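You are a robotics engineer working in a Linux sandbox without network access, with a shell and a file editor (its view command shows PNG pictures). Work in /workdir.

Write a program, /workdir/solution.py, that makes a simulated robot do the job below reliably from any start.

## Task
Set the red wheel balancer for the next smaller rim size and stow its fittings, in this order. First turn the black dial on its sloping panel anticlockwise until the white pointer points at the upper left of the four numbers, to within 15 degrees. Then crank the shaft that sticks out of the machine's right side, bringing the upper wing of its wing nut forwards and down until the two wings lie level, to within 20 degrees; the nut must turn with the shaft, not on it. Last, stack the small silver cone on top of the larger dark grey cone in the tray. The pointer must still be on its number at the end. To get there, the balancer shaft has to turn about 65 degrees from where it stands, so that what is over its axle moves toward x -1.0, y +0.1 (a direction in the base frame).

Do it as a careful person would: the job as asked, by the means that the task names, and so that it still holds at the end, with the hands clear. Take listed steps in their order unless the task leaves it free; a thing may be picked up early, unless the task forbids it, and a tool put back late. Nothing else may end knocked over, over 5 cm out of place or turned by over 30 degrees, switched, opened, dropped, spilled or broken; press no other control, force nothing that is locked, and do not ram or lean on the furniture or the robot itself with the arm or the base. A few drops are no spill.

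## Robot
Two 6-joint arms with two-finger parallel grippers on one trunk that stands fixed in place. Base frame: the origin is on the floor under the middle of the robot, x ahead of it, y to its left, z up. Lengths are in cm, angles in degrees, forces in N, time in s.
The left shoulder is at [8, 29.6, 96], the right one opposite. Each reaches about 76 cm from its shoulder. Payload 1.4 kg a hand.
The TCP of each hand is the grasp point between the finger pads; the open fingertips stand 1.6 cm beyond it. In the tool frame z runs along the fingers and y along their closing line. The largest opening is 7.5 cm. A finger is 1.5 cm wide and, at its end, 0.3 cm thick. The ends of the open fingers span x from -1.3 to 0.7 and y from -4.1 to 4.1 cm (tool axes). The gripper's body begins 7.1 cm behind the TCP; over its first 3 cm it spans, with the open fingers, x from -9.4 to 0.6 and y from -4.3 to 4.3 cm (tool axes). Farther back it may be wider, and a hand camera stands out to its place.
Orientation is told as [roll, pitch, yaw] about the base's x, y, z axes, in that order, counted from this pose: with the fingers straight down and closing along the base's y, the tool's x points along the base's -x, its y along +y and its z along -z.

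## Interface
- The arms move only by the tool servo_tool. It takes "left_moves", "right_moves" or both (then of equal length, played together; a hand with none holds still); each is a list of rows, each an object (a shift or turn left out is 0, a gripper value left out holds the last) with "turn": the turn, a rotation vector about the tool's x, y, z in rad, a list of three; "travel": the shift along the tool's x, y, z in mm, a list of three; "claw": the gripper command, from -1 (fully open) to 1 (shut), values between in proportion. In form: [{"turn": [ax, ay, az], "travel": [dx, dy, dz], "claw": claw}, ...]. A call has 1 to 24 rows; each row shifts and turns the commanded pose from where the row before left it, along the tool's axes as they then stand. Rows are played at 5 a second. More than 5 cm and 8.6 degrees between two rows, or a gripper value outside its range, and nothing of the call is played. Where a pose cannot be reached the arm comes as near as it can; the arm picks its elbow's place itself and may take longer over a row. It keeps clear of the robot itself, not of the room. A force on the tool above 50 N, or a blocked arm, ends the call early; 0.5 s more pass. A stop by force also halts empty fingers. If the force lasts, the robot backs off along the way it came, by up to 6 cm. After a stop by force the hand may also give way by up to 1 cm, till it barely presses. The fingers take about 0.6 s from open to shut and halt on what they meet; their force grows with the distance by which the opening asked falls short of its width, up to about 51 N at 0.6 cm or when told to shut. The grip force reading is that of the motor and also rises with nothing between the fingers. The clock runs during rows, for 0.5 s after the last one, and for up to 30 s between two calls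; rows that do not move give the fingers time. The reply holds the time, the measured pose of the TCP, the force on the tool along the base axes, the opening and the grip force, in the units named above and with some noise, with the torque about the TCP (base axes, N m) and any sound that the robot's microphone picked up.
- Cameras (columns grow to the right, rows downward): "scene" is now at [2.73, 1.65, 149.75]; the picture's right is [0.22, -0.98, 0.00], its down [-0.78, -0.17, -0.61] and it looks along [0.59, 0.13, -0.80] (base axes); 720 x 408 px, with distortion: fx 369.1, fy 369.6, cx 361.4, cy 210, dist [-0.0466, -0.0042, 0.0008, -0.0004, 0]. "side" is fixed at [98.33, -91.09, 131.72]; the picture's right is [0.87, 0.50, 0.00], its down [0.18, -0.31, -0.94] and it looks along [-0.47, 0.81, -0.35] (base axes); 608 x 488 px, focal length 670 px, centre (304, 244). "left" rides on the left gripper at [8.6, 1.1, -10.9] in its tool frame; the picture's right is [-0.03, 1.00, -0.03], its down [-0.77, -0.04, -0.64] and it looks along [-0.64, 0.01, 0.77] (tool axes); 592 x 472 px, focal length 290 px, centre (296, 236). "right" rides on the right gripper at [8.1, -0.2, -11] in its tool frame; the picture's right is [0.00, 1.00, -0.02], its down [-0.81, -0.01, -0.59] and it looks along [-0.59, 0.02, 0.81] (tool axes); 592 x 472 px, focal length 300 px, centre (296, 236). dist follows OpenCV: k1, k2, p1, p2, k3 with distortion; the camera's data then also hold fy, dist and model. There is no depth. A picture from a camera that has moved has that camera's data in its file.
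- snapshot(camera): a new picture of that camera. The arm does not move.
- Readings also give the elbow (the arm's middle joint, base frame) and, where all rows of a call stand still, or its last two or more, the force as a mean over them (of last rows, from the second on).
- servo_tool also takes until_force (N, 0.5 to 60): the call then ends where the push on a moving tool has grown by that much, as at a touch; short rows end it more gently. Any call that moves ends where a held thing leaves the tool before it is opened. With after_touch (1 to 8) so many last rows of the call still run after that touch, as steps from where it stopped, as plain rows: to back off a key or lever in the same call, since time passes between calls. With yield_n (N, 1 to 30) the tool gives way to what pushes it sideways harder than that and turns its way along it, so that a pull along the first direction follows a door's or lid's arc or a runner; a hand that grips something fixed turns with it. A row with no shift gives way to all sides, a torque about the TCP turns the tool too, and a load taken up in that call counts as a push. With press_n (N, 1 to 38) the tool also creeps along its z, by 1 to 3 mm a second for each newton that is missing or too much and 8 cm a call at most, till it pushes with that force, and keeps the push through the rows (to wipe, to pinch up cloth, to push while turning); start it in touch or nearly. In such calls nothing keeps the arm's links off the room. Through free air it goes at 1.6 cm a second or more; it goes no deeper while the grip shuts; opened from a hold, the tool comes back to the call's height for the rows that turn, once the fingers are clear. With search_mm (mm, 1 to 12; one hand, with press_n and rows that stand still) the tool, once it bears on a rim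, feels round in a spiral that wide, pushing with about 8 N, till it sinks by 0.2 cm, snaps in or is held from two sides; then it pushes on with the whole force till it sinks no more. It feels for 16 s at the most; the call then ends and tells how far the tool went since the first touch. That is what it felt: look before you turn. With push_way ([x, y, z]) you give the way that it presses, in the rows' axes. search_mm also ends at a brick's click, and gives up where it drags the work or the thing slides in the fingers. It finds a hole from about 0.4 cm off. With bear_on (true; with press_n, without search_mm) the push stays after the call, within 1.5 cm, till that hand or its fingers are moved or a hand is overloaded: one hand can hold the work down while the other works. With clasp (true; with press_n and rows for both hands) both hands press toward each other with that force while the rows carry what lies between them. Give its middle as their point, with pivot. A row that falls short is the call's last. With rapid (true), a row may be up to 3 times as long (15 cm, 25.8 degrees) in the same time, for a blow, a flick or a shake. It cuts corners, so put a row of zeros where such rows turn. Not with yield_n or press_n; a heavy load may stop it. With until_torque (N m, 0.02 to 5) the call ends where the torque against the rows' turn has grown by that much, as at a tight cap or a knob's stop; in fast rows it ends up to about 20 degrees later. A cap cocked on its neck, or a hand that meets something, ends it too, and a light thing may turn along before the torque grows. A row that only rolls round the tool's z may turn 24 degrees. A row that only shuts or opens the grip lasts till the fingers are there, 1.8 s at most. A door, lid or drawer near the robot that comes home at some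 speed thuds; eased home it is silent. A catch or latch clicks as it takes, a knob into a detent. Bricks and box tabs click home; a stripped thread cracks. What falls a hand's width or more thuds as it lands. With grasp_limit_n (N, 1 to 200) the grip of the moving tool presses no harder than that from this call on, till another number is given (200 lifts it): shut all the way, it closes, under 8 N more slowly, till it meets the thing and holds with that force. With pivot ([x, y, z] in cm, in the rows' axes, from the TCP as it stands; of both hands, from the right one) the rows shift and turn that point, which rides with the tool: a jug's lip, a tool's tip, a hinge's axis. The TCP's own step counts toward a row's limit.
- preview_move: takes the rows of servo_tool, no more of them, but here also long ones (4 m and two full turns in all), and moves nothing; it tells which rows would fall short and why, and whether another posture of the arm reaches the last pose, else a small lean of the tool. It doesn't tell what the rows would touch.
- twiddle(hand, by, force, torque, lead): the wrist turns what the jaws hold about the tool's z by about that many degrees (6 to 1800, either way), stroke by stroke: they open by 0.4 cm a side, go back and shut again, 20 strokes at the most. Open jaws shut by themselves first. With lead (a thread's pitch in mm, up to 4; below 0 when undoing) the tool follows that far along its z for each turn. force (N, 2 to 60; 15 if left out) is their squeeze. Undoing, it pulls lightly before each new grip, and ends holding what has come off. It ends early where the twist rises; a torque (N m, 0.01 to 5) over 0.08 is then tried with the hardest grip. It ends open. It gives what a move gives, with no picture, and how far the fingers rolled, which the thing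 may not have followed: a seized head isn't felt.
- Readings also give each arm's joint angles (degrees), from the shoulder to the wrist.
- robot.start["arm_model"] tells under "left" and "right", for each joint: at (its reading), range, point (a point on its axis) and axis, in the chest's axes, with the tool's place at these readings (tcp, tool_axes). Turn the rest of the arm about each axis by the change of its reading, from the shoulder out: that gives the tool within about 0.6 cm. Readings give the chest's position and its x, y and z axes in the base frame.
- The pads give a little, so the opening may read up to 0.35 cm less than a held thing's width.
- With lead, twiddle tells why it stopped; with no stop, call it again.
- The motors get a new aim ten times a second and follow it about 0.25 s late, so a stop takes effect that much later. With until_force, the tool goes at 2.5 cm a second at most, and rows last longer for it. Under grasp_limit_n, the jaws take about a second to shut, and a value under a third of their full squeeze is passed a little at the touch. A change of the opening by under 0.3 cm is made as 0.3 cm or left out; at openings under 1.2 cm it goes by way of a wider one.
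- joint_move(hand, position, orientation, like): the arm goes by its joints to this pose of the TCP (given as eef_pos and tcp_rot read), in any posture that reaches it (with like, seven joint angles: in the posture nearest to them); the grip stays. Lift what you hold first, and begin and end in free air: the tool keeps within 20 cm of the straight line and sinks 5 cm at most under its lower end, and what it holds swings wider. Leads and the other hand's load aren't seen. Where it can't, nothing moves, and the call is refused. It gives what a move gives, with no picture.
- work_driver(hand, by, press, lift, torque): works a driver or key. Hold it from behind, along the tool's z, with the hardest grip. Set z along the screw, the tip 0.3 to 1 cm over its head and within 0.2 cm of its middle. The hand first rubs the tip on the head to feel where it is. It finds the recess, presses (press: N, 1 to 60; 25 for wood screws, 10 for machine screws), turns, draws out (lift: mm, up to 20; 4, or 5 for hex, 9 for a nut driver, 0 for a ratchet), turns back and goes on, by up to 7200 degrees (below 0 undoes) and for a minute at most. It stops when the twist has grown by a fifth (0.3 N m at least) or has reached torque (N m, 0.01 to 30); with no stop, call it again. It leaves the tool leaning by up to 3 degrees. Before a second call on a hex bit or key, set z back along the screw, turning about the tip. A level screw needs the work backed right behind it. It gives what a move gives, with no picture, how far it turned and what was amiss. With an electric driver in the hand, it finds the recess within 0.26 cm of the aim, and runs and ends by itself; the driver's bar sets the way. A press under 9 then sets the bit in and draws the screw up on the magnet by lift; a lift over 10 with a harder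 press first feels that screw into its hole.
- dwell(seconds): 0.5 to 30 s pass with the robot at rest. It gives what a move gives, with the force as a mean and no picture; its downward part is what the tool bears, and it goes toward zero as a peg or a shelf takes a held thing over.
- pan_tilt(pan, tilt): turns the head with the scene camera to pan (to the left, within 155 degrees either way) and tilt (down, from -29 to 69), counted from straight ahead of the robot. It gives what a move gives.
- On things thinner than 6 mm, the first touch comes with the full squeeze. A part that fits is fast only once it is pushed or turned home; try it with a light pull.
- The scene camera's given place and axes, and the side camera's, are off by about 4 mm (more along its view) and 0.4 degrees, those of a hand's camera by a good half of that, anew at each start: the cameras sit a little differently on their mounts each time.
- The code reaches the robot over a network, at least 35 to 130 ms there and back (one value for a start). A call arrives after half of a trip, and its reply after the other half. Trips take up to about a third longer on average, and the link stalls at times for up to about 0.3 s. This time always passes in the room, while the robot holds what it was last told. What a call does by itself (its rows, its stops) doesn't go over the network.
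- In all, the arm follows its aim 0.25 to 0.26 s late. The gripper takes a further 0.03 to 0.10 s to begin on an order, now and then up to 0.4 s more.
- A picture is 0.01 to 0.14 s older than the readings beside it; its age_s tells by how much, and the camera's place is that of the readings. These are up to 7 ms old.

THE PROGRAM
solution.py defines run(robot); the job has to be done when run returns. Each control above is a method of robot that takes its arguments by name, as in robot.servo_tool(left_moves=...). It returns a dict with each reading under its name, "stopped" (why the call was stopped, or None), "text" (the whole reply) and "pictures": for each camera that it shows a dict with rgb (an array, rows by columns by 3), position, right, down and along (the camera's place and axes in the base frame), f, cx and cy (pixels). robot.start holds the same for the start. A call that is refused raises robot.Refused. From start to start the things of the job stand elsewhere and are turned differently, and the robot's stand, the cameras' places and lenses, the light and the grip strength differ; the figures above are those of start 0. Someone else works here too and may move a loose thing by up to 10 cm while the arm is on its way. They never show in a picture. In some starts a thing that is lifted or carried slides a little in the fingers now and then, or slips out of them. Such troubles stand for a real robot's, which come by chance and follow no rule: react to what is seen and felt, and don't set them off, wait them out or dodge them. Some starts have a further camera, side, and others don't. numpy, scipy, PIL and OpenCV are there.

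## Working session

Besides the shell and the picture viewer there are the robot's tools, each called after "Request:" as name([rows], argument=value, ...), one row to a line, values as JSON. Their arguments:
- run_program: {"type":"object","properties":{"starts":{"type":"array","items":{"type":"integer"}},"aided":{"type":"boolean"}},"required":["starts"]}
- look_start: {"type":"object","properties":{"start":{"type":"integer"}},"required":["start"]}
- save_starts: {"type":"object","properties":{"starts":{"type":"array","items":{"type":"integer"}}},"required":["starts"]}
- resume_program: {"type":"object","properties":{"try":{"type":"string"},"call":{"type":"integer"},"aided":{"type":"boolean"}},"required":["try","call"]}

Start 0 reads:
time: 0.0
left_eef_pos: [30.93, 24.53, 102.8]
left_tcp_rot: [-0.3, -0.2, -0.1]
left_ft_force: [0.2, 1.6, -0.4]
left_ft_torque: [0.0, -0.01, 0.03]
left_gripper_width: 7.5
left_finger_force: 0.0
left_joint angles: [10.4, 6.3, 0.0, 86.9, 86.5, 89.7, 10.3]
left_elbow: [10.8, 29.1, 122.2]
right_eef_pos: [27.07, -3.24, 100.42]
right_tcp_rot: [0.8, -0.1, 0.1]
right_ft_force: [0.2, 0.0, 0.0]
right_ft_torque: [-0.02, 0.02, 0.0]
right_gripper_width: 7.5
right_finger_force: 0.0
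right_joint angles: [46.2, 21.6, 0.0, 73.2, 84.5, 89.5, 46.1]
right_elbow: [14.11, -21.48, 120.49]
chest position: [-0.0, -0.0, 96.03]
chest axes: [[1.0, -0.0002, 0.0], [0.0002, 1.0, 0.0], [0.0, 0.0, 1.0]]
head pan, tilt: [12.7, 52.8]
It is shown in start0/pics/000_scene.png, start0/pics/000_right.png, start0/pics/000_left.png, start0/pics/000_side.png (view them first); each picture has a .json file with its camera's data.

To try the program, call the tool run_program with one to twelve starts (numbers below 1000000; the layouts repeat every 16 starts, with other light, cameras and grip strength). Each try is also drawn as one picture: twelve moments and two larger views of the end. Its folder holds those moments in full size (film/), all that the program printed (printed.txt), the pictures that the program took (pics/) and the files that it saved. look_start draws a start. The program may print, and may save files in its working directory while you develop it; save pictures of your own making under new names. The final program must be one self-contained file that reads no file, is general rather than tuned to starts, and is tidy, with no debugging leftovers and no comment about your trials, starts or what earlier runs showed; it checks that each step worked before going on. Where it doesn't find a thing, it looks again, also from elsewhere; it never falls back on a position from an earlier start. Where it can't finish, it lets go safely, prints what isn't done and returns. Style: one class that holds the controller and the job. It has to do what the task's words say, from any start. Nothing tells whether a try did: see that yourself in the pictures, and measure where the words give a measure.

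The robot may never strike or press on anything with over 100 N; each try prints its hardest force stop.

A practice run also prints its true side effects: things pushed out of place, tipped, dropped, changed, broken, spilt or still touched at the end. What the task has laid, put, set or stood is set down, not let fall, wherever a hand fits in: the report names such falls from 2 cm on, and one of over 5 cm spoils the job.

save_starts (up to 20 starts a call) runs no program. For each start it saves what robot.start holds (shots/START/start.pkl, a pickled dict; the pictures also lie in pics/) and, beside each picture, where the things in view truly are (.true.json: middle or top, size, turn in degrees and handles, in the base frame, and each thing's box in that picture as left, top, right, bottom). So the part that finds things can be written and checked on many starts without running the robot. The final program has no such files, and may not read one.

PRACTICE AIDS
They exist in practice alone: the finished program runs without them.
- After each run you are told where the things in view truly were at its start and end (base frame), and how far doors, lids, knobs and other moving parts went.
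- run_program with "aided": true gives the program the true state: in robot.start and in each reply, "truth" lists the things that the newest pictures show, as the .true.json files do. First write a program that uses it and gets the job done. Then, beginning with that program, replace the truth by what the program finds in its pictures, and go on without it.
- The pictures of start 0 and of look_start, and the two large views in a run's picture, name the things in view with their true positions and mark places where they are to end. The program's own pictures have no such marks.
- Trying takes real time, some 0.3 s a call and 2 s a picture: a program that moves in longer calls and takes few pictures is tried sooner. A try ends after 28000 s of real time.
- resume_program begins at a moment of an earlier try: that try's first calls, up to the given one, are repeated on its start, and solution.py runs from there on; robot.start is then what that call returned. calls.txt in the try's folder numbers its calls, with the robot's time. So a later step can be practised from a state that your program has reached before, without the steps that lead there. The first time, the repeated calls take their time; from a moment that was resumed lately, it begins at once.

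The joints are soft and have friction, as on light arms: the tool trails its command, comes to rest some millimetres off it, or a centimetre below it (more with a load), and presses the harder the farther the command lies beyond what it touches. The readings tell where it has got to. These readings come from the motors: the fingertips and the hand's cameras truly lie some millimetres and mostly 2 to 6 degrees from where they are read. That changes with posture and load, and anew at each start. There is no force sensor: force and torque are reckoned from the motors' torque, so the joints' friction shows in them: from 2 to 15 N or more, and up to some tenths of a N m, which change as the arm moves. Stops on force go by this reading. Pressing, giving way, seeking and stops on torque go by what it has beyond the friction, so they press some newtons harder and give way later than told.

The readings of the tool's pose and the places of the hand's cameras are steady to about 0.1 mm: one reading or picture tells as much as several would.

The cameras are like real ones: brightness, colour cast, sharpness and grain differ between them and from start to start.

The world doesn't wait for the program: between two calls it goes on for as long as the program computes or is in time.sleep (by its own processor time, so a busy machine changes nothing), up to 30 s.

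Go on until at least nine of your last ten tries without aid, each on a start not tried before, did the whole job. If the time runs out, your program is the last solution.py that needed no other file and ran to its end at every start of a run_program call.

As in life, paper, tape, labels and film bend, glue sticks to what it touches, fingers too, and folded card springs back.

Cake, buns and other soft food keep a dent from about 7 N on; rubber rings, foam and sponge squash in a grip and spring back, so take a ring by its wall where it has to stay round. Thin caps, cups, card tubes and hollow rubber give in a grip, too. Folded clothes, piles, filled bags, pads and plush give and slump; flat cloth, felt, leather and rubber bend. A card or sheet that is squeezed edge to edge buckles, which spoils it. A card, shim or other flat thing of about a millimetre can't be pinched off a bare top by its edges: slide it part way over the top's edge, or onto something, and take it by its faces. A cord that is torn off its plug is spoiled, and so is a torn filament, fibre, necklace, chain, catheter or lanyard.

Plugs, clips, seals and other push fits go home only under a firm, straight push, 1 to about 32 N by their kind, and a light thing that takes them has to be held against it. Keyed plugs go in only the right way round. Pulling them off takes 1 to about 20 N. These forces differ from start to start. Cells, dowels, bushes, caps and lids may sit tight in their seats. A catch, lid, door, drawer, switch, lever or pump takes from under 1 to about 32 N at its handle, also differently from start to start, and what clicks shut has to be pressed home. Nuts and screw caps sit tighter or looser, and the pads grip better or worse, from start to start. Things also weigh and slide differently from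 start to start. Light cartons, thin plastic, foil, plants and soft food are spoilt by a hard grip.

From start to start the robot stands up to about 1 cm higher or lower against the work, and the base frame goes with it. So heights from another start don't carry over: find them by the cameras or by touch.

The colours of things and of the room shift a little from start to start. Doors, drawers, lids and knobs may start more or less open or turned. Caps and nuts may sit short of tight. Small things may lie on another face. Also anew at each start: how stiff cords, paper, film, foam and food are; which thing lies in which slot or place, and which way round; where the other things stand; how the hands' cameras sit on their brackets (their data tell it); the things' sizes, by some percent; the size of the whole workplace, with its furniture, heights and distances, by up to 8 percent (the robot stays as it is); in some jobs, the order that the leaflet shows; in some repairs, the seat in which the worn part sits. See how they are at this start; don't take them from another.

```bash
cd /workdir; ls -laR . | head -50; for f in start0/pics/*.json; do echo $f; cat $f; echo; done; nproc; free -g; python3 -V; pip list 2>/dev/null | head -50
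```

```text
.:
total 16
drwxr-xr-x  4 agent agent 4096 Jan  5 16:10 .
drwxr-xr-x 22 root  root  4096 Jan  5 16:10 ..
drwxr-xr-x  2 agent agent 4096 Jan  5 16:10 pics
drwxr-xr-x  3 agent agent 4096 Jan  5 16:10 start0

./pics:
total 8
drwxr-xr-x 2 agent agent 4096 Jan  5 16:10 .
drwxr-xr-x 4 agent agent 4096 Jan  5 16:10 ..

./start0:
total 12
drwxr-xr-x 3 agent agent 4096 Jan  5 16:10 .
drwxr-xr-x 4 agent agent 4096 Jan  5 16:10 ..
drwxr-xr-x 2 agent agent 4096 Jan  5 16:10 pics

./start0/pics:
total 1664
drwxr-xr-x 2 agent agent   4096 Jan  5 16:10 .
drwxr-xr-x 3 agent agent   4096 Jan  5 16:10 ..
-rw-r--r-- 1 agent agent    196 Jan  1  1970 000_left.json
-rw-r--r-- 1 agent agent 445616 Jan  1  1970 000_left.png
-rw-r--r-- 1 agent agent    196 Jan  1  1970 000_right.json
-rw-r--r-- 1 agent agent 391759 Jan  1  1970 000_right.png
-rw-r--r-- 1 agent agent    274 Jan  1  1970 000_scene.json
-rw-r--r-- 1 agent agent 385518 Jan  1  1970 000_scene.png
-rw-r--r-- 1 agent agent    196 Jan  1  1970 000_side.json
-rw-r--r-- 1 agent agent 447926 Jan  1  1970 000_side.png
start0/pics/000_left.json
{"position": [22.19, 25.62, 113.6], "right": [0.0315, 0.9992, 0.0257], "down": [0.7624, -0.0406, 0.6458], "along": [0.6463, -0.0008, -0.7631], "f": 290.5, "cx": 296.0, "cy": 236.0, "age_s": 0.021}
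start0/pics/000_right.json
{"position": [19.04, -3.63, 111.45], "right": [0.0025, 0.9994, 0.0345], "down": [0.8048, -0.0224, 0.5932], "along": [0.5937, 0.0262, -0.8043], "f": 299.9, "cx": 296.0, "cy": 236.0, "age_s": 0.033}
start0/pics/000_scene.json
{"position": [2.73, 1.65, 149.75], "right": [0.2197, -0.9756, 0.0], "down": [-0.7767, -0.1749, -0.6051], "along": [0.5903, 0.1329, -0.7961], "f": 369.1, "cx": 361.4, "cy": 210.0, "fy": 369.6, "dist": [-0.0466, -0.0042, 0.0008, -0.0004, 0], "model": "radial", "age_s": 0.024}
start0/pics/000_side.json
{"position": [98.33, -91.09, 131.72], "right": [0.8667, 0.4989, 0.0], "down": [0.1768, -0.3071, -0.9351], "along": [-0.4665, 0.8104, -0.3543], "f": 670.4, "cx": 304.0, "cy": 244.0, "age_s": 0.056}
2
               total        used        free      shared  buff/cache   available
Mem:               3           0           3           0           0           3
Swap:              0           0           0
Python 3.13.15
```

View /workdir/start0/pics/000_scene.png

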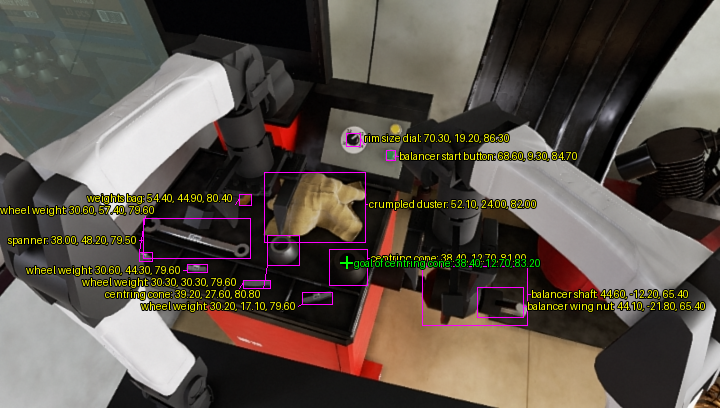

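View /workdir/start0/pics/000_right.png

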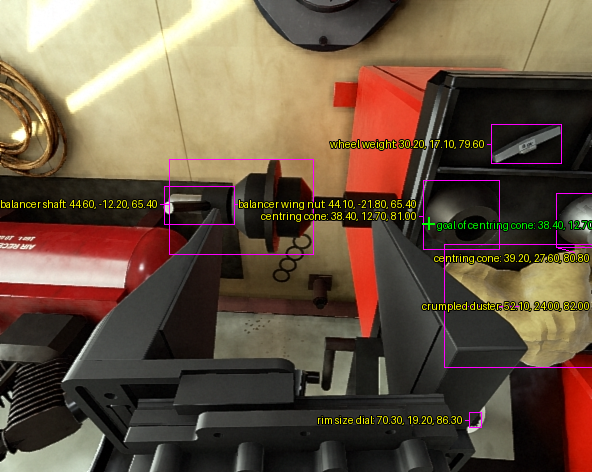

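View /workdir/start0/pics/000_left.png

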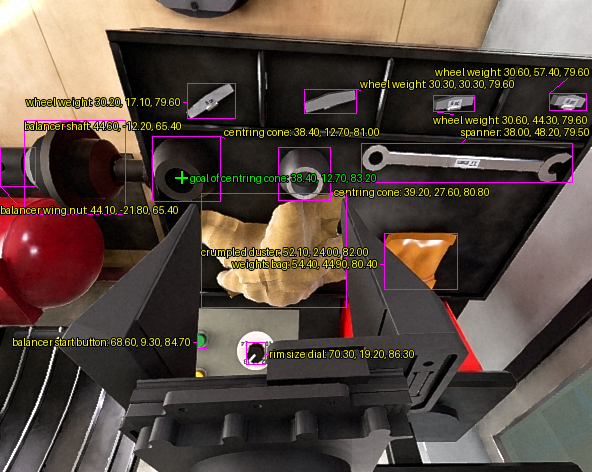

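View /workdir/start0/pics/000_side.png

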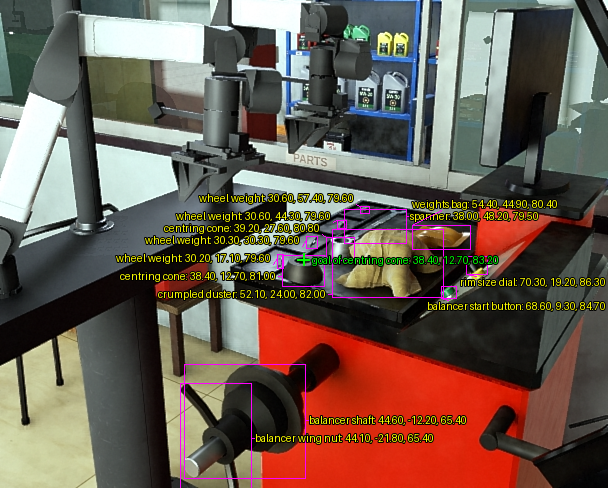

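Request:
save_starts(starts=[0,1,2,3,4,5,6,7,8,9,10,11,12,13,14,15,16,17,18,19])

```text
shots/0: start.pkl, pics/000_scene.true.json, pics/000_right.true.json, pics/000_left.true.json, pics/000_side.true.json
shots/1: start.pkl, pics/000_scene.true.json, pics/000_right.true.json, pics/000_left.true.json, pics/000_side.true.json
shots/2: start.pkl, pics/000_scene.true.json, pics/000_right.true.json, pics/000_left.true.json, pics/000_side.true.json
shots/3: start.pkl, pics/000_scene.true.json, pics/000_right.true.json, pics/000_left.true.json, pics/000_side.true.json
shots/4: start.pkl, pics/000_scene.true.json, pics/000_right.true.json, pics/000_left.true.json, pics/000_side.true.json
shots/5: start.pkl, pics/000_scene.true.json, pics/000_right.true.json, pics/000_left.true.json, pics/000_side.true.json
shots/6: start.pkl, pics/000_scene.true.json, pics/000_right.true.json, pics/000_left.true.json, pics/000_side.true.json
shots/7: start.pkl, pics/000_scene.true.json, pics/000_right.true.json, pics/000_left.true.json, pics/000_side.true.json
shots/8: start.pkl, pics/000_scene.true.json, pics/000_right.true.json, pics/000_left.true.json, pics/000_side.true.json
shots/9: start.pkl, pics/000_scene.true.json, pics/000_right.true.json, pics/000_left.true.json, pics/000_side.true.json
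shots/10: start.pkl, pics/000_scene.true.json, pics/000_right.true.json, pics/000_left.true.json, pics/000_side.true.json
shots/11: start.pkl, pics/000_scene.true.json, pics/000_right.true.json, pics/000_left.true.json, pics/000_side.true.json
shots/12: start.pkl, pics/000_scene.true.json, pics/000_right.true.json, pics/000_left.true.json, pics/000_side.true.json
shots/13: start.pkl, pics/000_scene.true.json, pics/000_right.true.json, pics/000_left.true.json, pics/000_side.true.json
shots/14: start.pkl, pics/000_scene.true.json, pics/000_right.true.json, pics/000_left.true.json, pics/000_side.true.json
shots/15: start.pkl, pics/000_scene.true.json, pics/000_right.true.json, pics/000_left.true.json, pics/000_side.true.json
shots/16: start.pkl, pics/000_scene.true.json, pics/000_right.true.json, pics/000_left.true.json, pics/000_side.true.json
shots/17: start.pkl, pics/000_scene.true.json, pics/000_right.true.json, pics/000_left.true.json, pics/000_side.true.json
shots/18: start.pkl, pics/000_scene.true.json, pics/000_right.true.json, pics/000_left.true.json, pics/000_side.true.json
shots/19: start.pkl, pics/000_scene.true.json, pics/000_right.true.json, pics/000_left.true.json, pics/000_side.true.json
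```

```bash
cd /workdir; ls shots/0 shots/0/pics; cat shots/0/pics/000_scene.true.json; echo; python3 -c "
import pickle
d=pickle.load(open('shots/0/start.pkl','rb'))
for k,v in d.items():
    if k=='pictures':
        for c,p in v.items():
            print(c,{a:(b if a!='rgb' else (b.shape,b.dtype)) for a,b in p.items()})
    else: print(k,':',v)
"; python3 -c "
import cv2,scipy,numpy,PIL;print(cv2.__version__,scipy.__version__,numpy.__version__,PIL.__version__)
import matplotlib"
```

```text
shots/0:
pics
start.pkl

shots/0/pics:
000_left.json
000_left.png
000_left.true.json
000_right.json
000_right.png
000_right.true.json
000_scene.json
000_scene.png
000_scene.true.json
000_side.json
000_side.png
000_side.true.json
{"time_s": 0.0, "things": [{"name": "rim size dial", "centre": [70.3, 19.2, 86.3], "handles": [[70.2, 19.2, 86.4]], "moves": "turns", "axis": [0.67, -0.04, -0.74], "pivot": [71.1, 19.2, 85.4], "now": 160.0, "shut_open": [0.0, 240.0], "box": [346, 133, 360, 146]}, {"name": "balancer shaft", "centre": [44.6, -12.2, 65.4], "moves": "turns", "axis": [-0.06, -1.0, 0.0], "pivot": [44.6, -12.7, 65.4], "now": 25.0, "shut_open": [0.0, 360.0], "box": [422, 266, 527, 325]}, {"name": "centring cone", "centre": [39.2, 27.6, 80.8], "size": [6.6, 6.6, 3.2], "yaw": -93.0, "tilt": 0, "foot_top_z": [79.2, 82.4], "box": [267, 235, 299, 265]}, {"name": "centring cone", "centre": [38.4, 12.7, 81.0], "size": [8.1, 8.1, 3.7], "yaw": 82.0, "tilt": 0, "foot_top_z": [79.2, 82.9], "box": [329, 249, 367, 285]}, {"name": "wheel weight", "centre": [30.3, 30.3, 79.6], "size": [5.6, 1.2, 0.8], "yaw": 104.0, "tilt": 180, "foot_top_z": [79.2, 80.0], "box": [243, 280, 270, 288]}, {"name": "wheel weight", "centre": [30.2, 17.1, 79.6], "size": [5.9, 1.1, 0.8], "yaw": -62.0, "tilt": 0, "foot_top_z":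 [79.2, 80.0], "box": [302, 292, 332, 304]}, {"name": "crumpled duster", "centre": [52.1, 24.0, 82.0], "corners": [[61.9, 15.4, 80.6], [58.8, 35.6, 79.3], [42.3, 33.5, 79.3], [44.5, 13.3, 79.3]], "top_z": 87.1, "own_corners": [[42.3, 33.5, 79.3], [44.5, 13.3, 79.3], [61.9, 15.4, 80.6], [58.8, 35.6, 79.3]], "lies_open": 0.53, "box": [264, 172, 365, 242]}, {"name": "wheel weight", "centre": [30.6, 44.3, 79.6], "size": [4.0, 1.1, 0.8], "yaw": -83.0, "tilt": 0, "foot_top_z": [79.2, 80.0], "box": [187, 264, 207, 272]}, {"name": "spanner", "centre": [38.0, 48.2, 79.5], "size": [26.6, 4.1, 0.7], "yaw": -94.0, "tilt": 0, "foot_top_z": [79.2, 79.8], "box": [143, 218, 250, 258]}, {"name": "weights bag", "centre": [54.4, 44.9, 80.4], "corners": [[59.8, 39.4, 81.1], [60.5, 49.7, 81.2], [49.0, 50.5, 80.7], [48.4, 40.1, 81.0]], "top_z": 81.8, "box": [239, 194, 251, 205]}, {"name": "wheel weight", "centre": [30.6, 57.4, 79.6], "size": [3.2, 1.2, 0.8], "yaw": -95.0, "tilt": 0, "foot_top_z": [79.2, 80.0], "box": [139, 252, 152, 261]}, {"name": "balancer wing nut", "centre": [44.1, -21.8, 65.4], "handles": [[40.3, -23.7, 73.2]], "moves": "turns", "axis": [-0.06, -1.0, 0.0], "pivot": [44.0, -22.2, 65.4], "now": -0.0, "shut_open": [0.0, 180.0], "box": [477, 287, 523, 317]}, {"name": "balancer start button", "centre": [68.6, 9.3, 84.7], "handles": [[68.2, 9.3, 85.1]], "moves": "slides", "axis": [0.67, -0.04, -0.74], "now": -0.0, "shut_open": [0.0, 0.6], "box": [386, 150, 395, 160]}]}
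stopped : None
text : time: 0.0
left_eef_pos: [30.93, 24.53, 102.8]
left_tcp_rot: [-0.3, -0.2, -0.1]
left_ft_force: [0.2, 1.6, -0.4]
left_ft_torque: [0.0, -0.01, 0.03]
left_gripper_width: 7.5
left_finger_force: 0.0
left_joint angles: [10.4, 6.3, 0.0, 86.9, 86.5, 89.7, 10.3]
left_elbow: [10.8, 29.1, 122.2]
right_eef_pos: [27.07, -3.24, 100.42]
right_tcp_rot: [0.8, -0.1, 0.1]
right_ft_force: [0.2, 0.0, 0.0]
right_ft_torque: [-0.02, 0.02, 0.0]
right_gripper_width: 7.5
right_finger_force: 0.0
right_joint angles: [46.2, 21.6, 0.0, 73.2, 84.5, 89.5, 46.1]
right_elbow: [14.11, -21.48, 120.49]
chest position: [-0.0, -0.0, 96.03]
chest axes: [[1.0, -0.0002, 0.0], [0.0002, 1.0, 0.0], [0.0, 0.0, 1.0]]
head pan, tilt: [12.7, 52.8]
time : 0.0
left_eef_pos : [30.93, 24.53, 102.8]
left_tcp_rot : [-0.3, -0.2, -0.1]
left_ft_force : [0.2, 1.6, -0.4]
left_ft_torque : [0.0, -0.01, 0.03]
left_gripper_width : 7.5
left_finger_force : 0.0
left_joint angles : [10.4, 6.3, 0.0, 86.9, 86.5, 89.7, 10.3]
left_elbow : [10.8, 29.1, 122.2]
right_eef_pos : [27.07, -3.24, 100.42]
right_tcp_rot : [0.8, -0.1, 0.1]
right_ft_force : [0.2, 0.0, 0.0]
right_ft_torque : [-0.02, 0.02, 0.0]
right_gripper_width : 7.5
right_finger_force : 0.0
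right_joint angles : [46.2, 21.6, 0.0, 73.2, 84.5, 89.5, 46.1]
right_elbow : [14.11, -21.48, 120.49]
chest position : [-0.0, -0.0, 96.03]
chest axes : [[1.0, -0.0002, 0.0], [0.0002, 1.0, 0.0], [0.0, 0.0, 1.0]]
head pan, tilt : [12.7, 52.8]
scene {'position': array([  2.73,   1.65, 149.75]), 'right': array([ 0.2197, -0.9756,  0.    ]), 'down': array([-0.7767, -0.1749, -0.6051]), 'along': array([ 0.5903,  0.1329, -0.7961]), 'f': 369.1, 'cx': 361.4, 'cy': 210.0, 'fy': 369.6, 'dist': array([-0.0466, -0.0042,  0.0008, -0.0004,  0.    ]), 'model': 'radial', 'age_s': 0.024, 'rgb': ((408, 720, 3), dtype('uint8'))}
right {'position': array([ 19.04,  -3.63, 111.45]), 'right': array([0.0025, 0.9994, 0.0345]), 'down': array([ 0.8048, -0.0224,  0.5932]), 'along': array([ 0.5937,  0.0262, -0.8043]), 'f': 299.9, 'cx': 296.0, 'cy': 236.0, 'age_s': 0.033, 'rgb': ((472, 592, 3), dtype('uint8'))}
left {'position': array([ 22.19,  25.62, 113.6 ]), 'right': array([0.0315, 0.9992, 0.0257]), 'down': array([ 0.7624, -0.0406,  0.6458]), 'along': array([ 0.6463, -0.0008, -0.7631]), 'f': 290.5, 'cx': 296.0, 'cy': 236.0, 'age_s': 0.021, 'rgb': ((472, 592, 3), dtype('uint8'))}
side {'position': array([ 98.33, -91.09, 131.72]), 'right': array([0.8667, 0.4989, 0.    ]), 'down': array([ 0.1768, -0.3071, -0.9351]), 'along': array([-0.4665,  0.8104, -0.3543]), 'f': 670.4, 'cx': 304.0, 'cy': 244.0, 'age_s': 0.056, 'rgb': ((488, 608, 3), dtype('uint8'))}
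arm_model : {'left': {'at': [10.41, 6.34, 0.0, 86.92, 86.46, 89.71, 10.34], 'range': [[-148.0, 173.0], [-88.0, 118.0], [0.0, 0.0], [2.0, 175.0], [-88.0, 88.0], [2.0, 178.0], [-118.0, 118.0]], 'point': [[6.0, 30.0, -4.09], [7.97, 29.64, 0.0], [7.97, 29.64, 0.0], [10.83, 29.11, 26.24], [35.23, 24.63, 30.84], [39.15, 23.91, 23.46], [35.28, 24.6, 19.91]], 'axis': [[0.0, 0.0, -1.0], [0.1807, 0.9835, 0.0], [0.0, 0.0, 0.0], [0.1807, 0.9835, 0.0], [0.1807, 0.9835, 0.0], [0.9835, -0.1807, 0.0049], [-0.0039, 0.0058, 1.0]], 'slides': [False, False, False, False, False, False, False], 'tcp': [30.93, 24.53, 6.79], 'tool_axes': [[-1.0, 0.0012, -0.0039], [0.0012, 1.0, -0.0058], [0.0039, -0.0058, -1.0]]}, 'right': {'at': [46.21, 21.64, 0.0, 73.16, 84.5, 89.51, 46.11], 'range': [[-148.0, 173.0], [-88.0, 118.0], [0.0, 0.0], [2.0, 175.0], [-88.0, 88.0], [2.0, 178.0], [-118.0, 118.0]], 'point': [[6.0, -30.0, -4.09], [7.38, -28.55, 0.0], [7.38, -28.55, 0.0], [14.12, -21.53, 24.54], [31.36, -3.54, 28.47], [34.16, -0.63, 21.11], [31.44, -3.42, 17.54]], 'axis': [[0.0, 0.0, 1.0], [-0.7219, 0.692, 0.0], [0.0, 0.0, 0.0], [-0.7219, 0.692, 0.0], [-0.7219, 0.692, 0.0], [-0.692, -0.7218, -0.0122], [0.0022, 0.0147, -0.9999]], 'slides': [False, False, False, False, False, False, False], 'tcp': [27.07, -3.24, 4.43], 'tool_axes': [[-1.0, -0.0018, -0.0022], [-0.0019, 0.9999, 0.0147], [0.0022, 0.0147, -0.9999]]}}
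4.12.0 1.16.1 2.3.5 12.3.0Traceback (most recent call last):
  File "<string>", line 3, in <module>
    import matplotlib
ModuleNotFoundError: No module named 'matplotlib'
```

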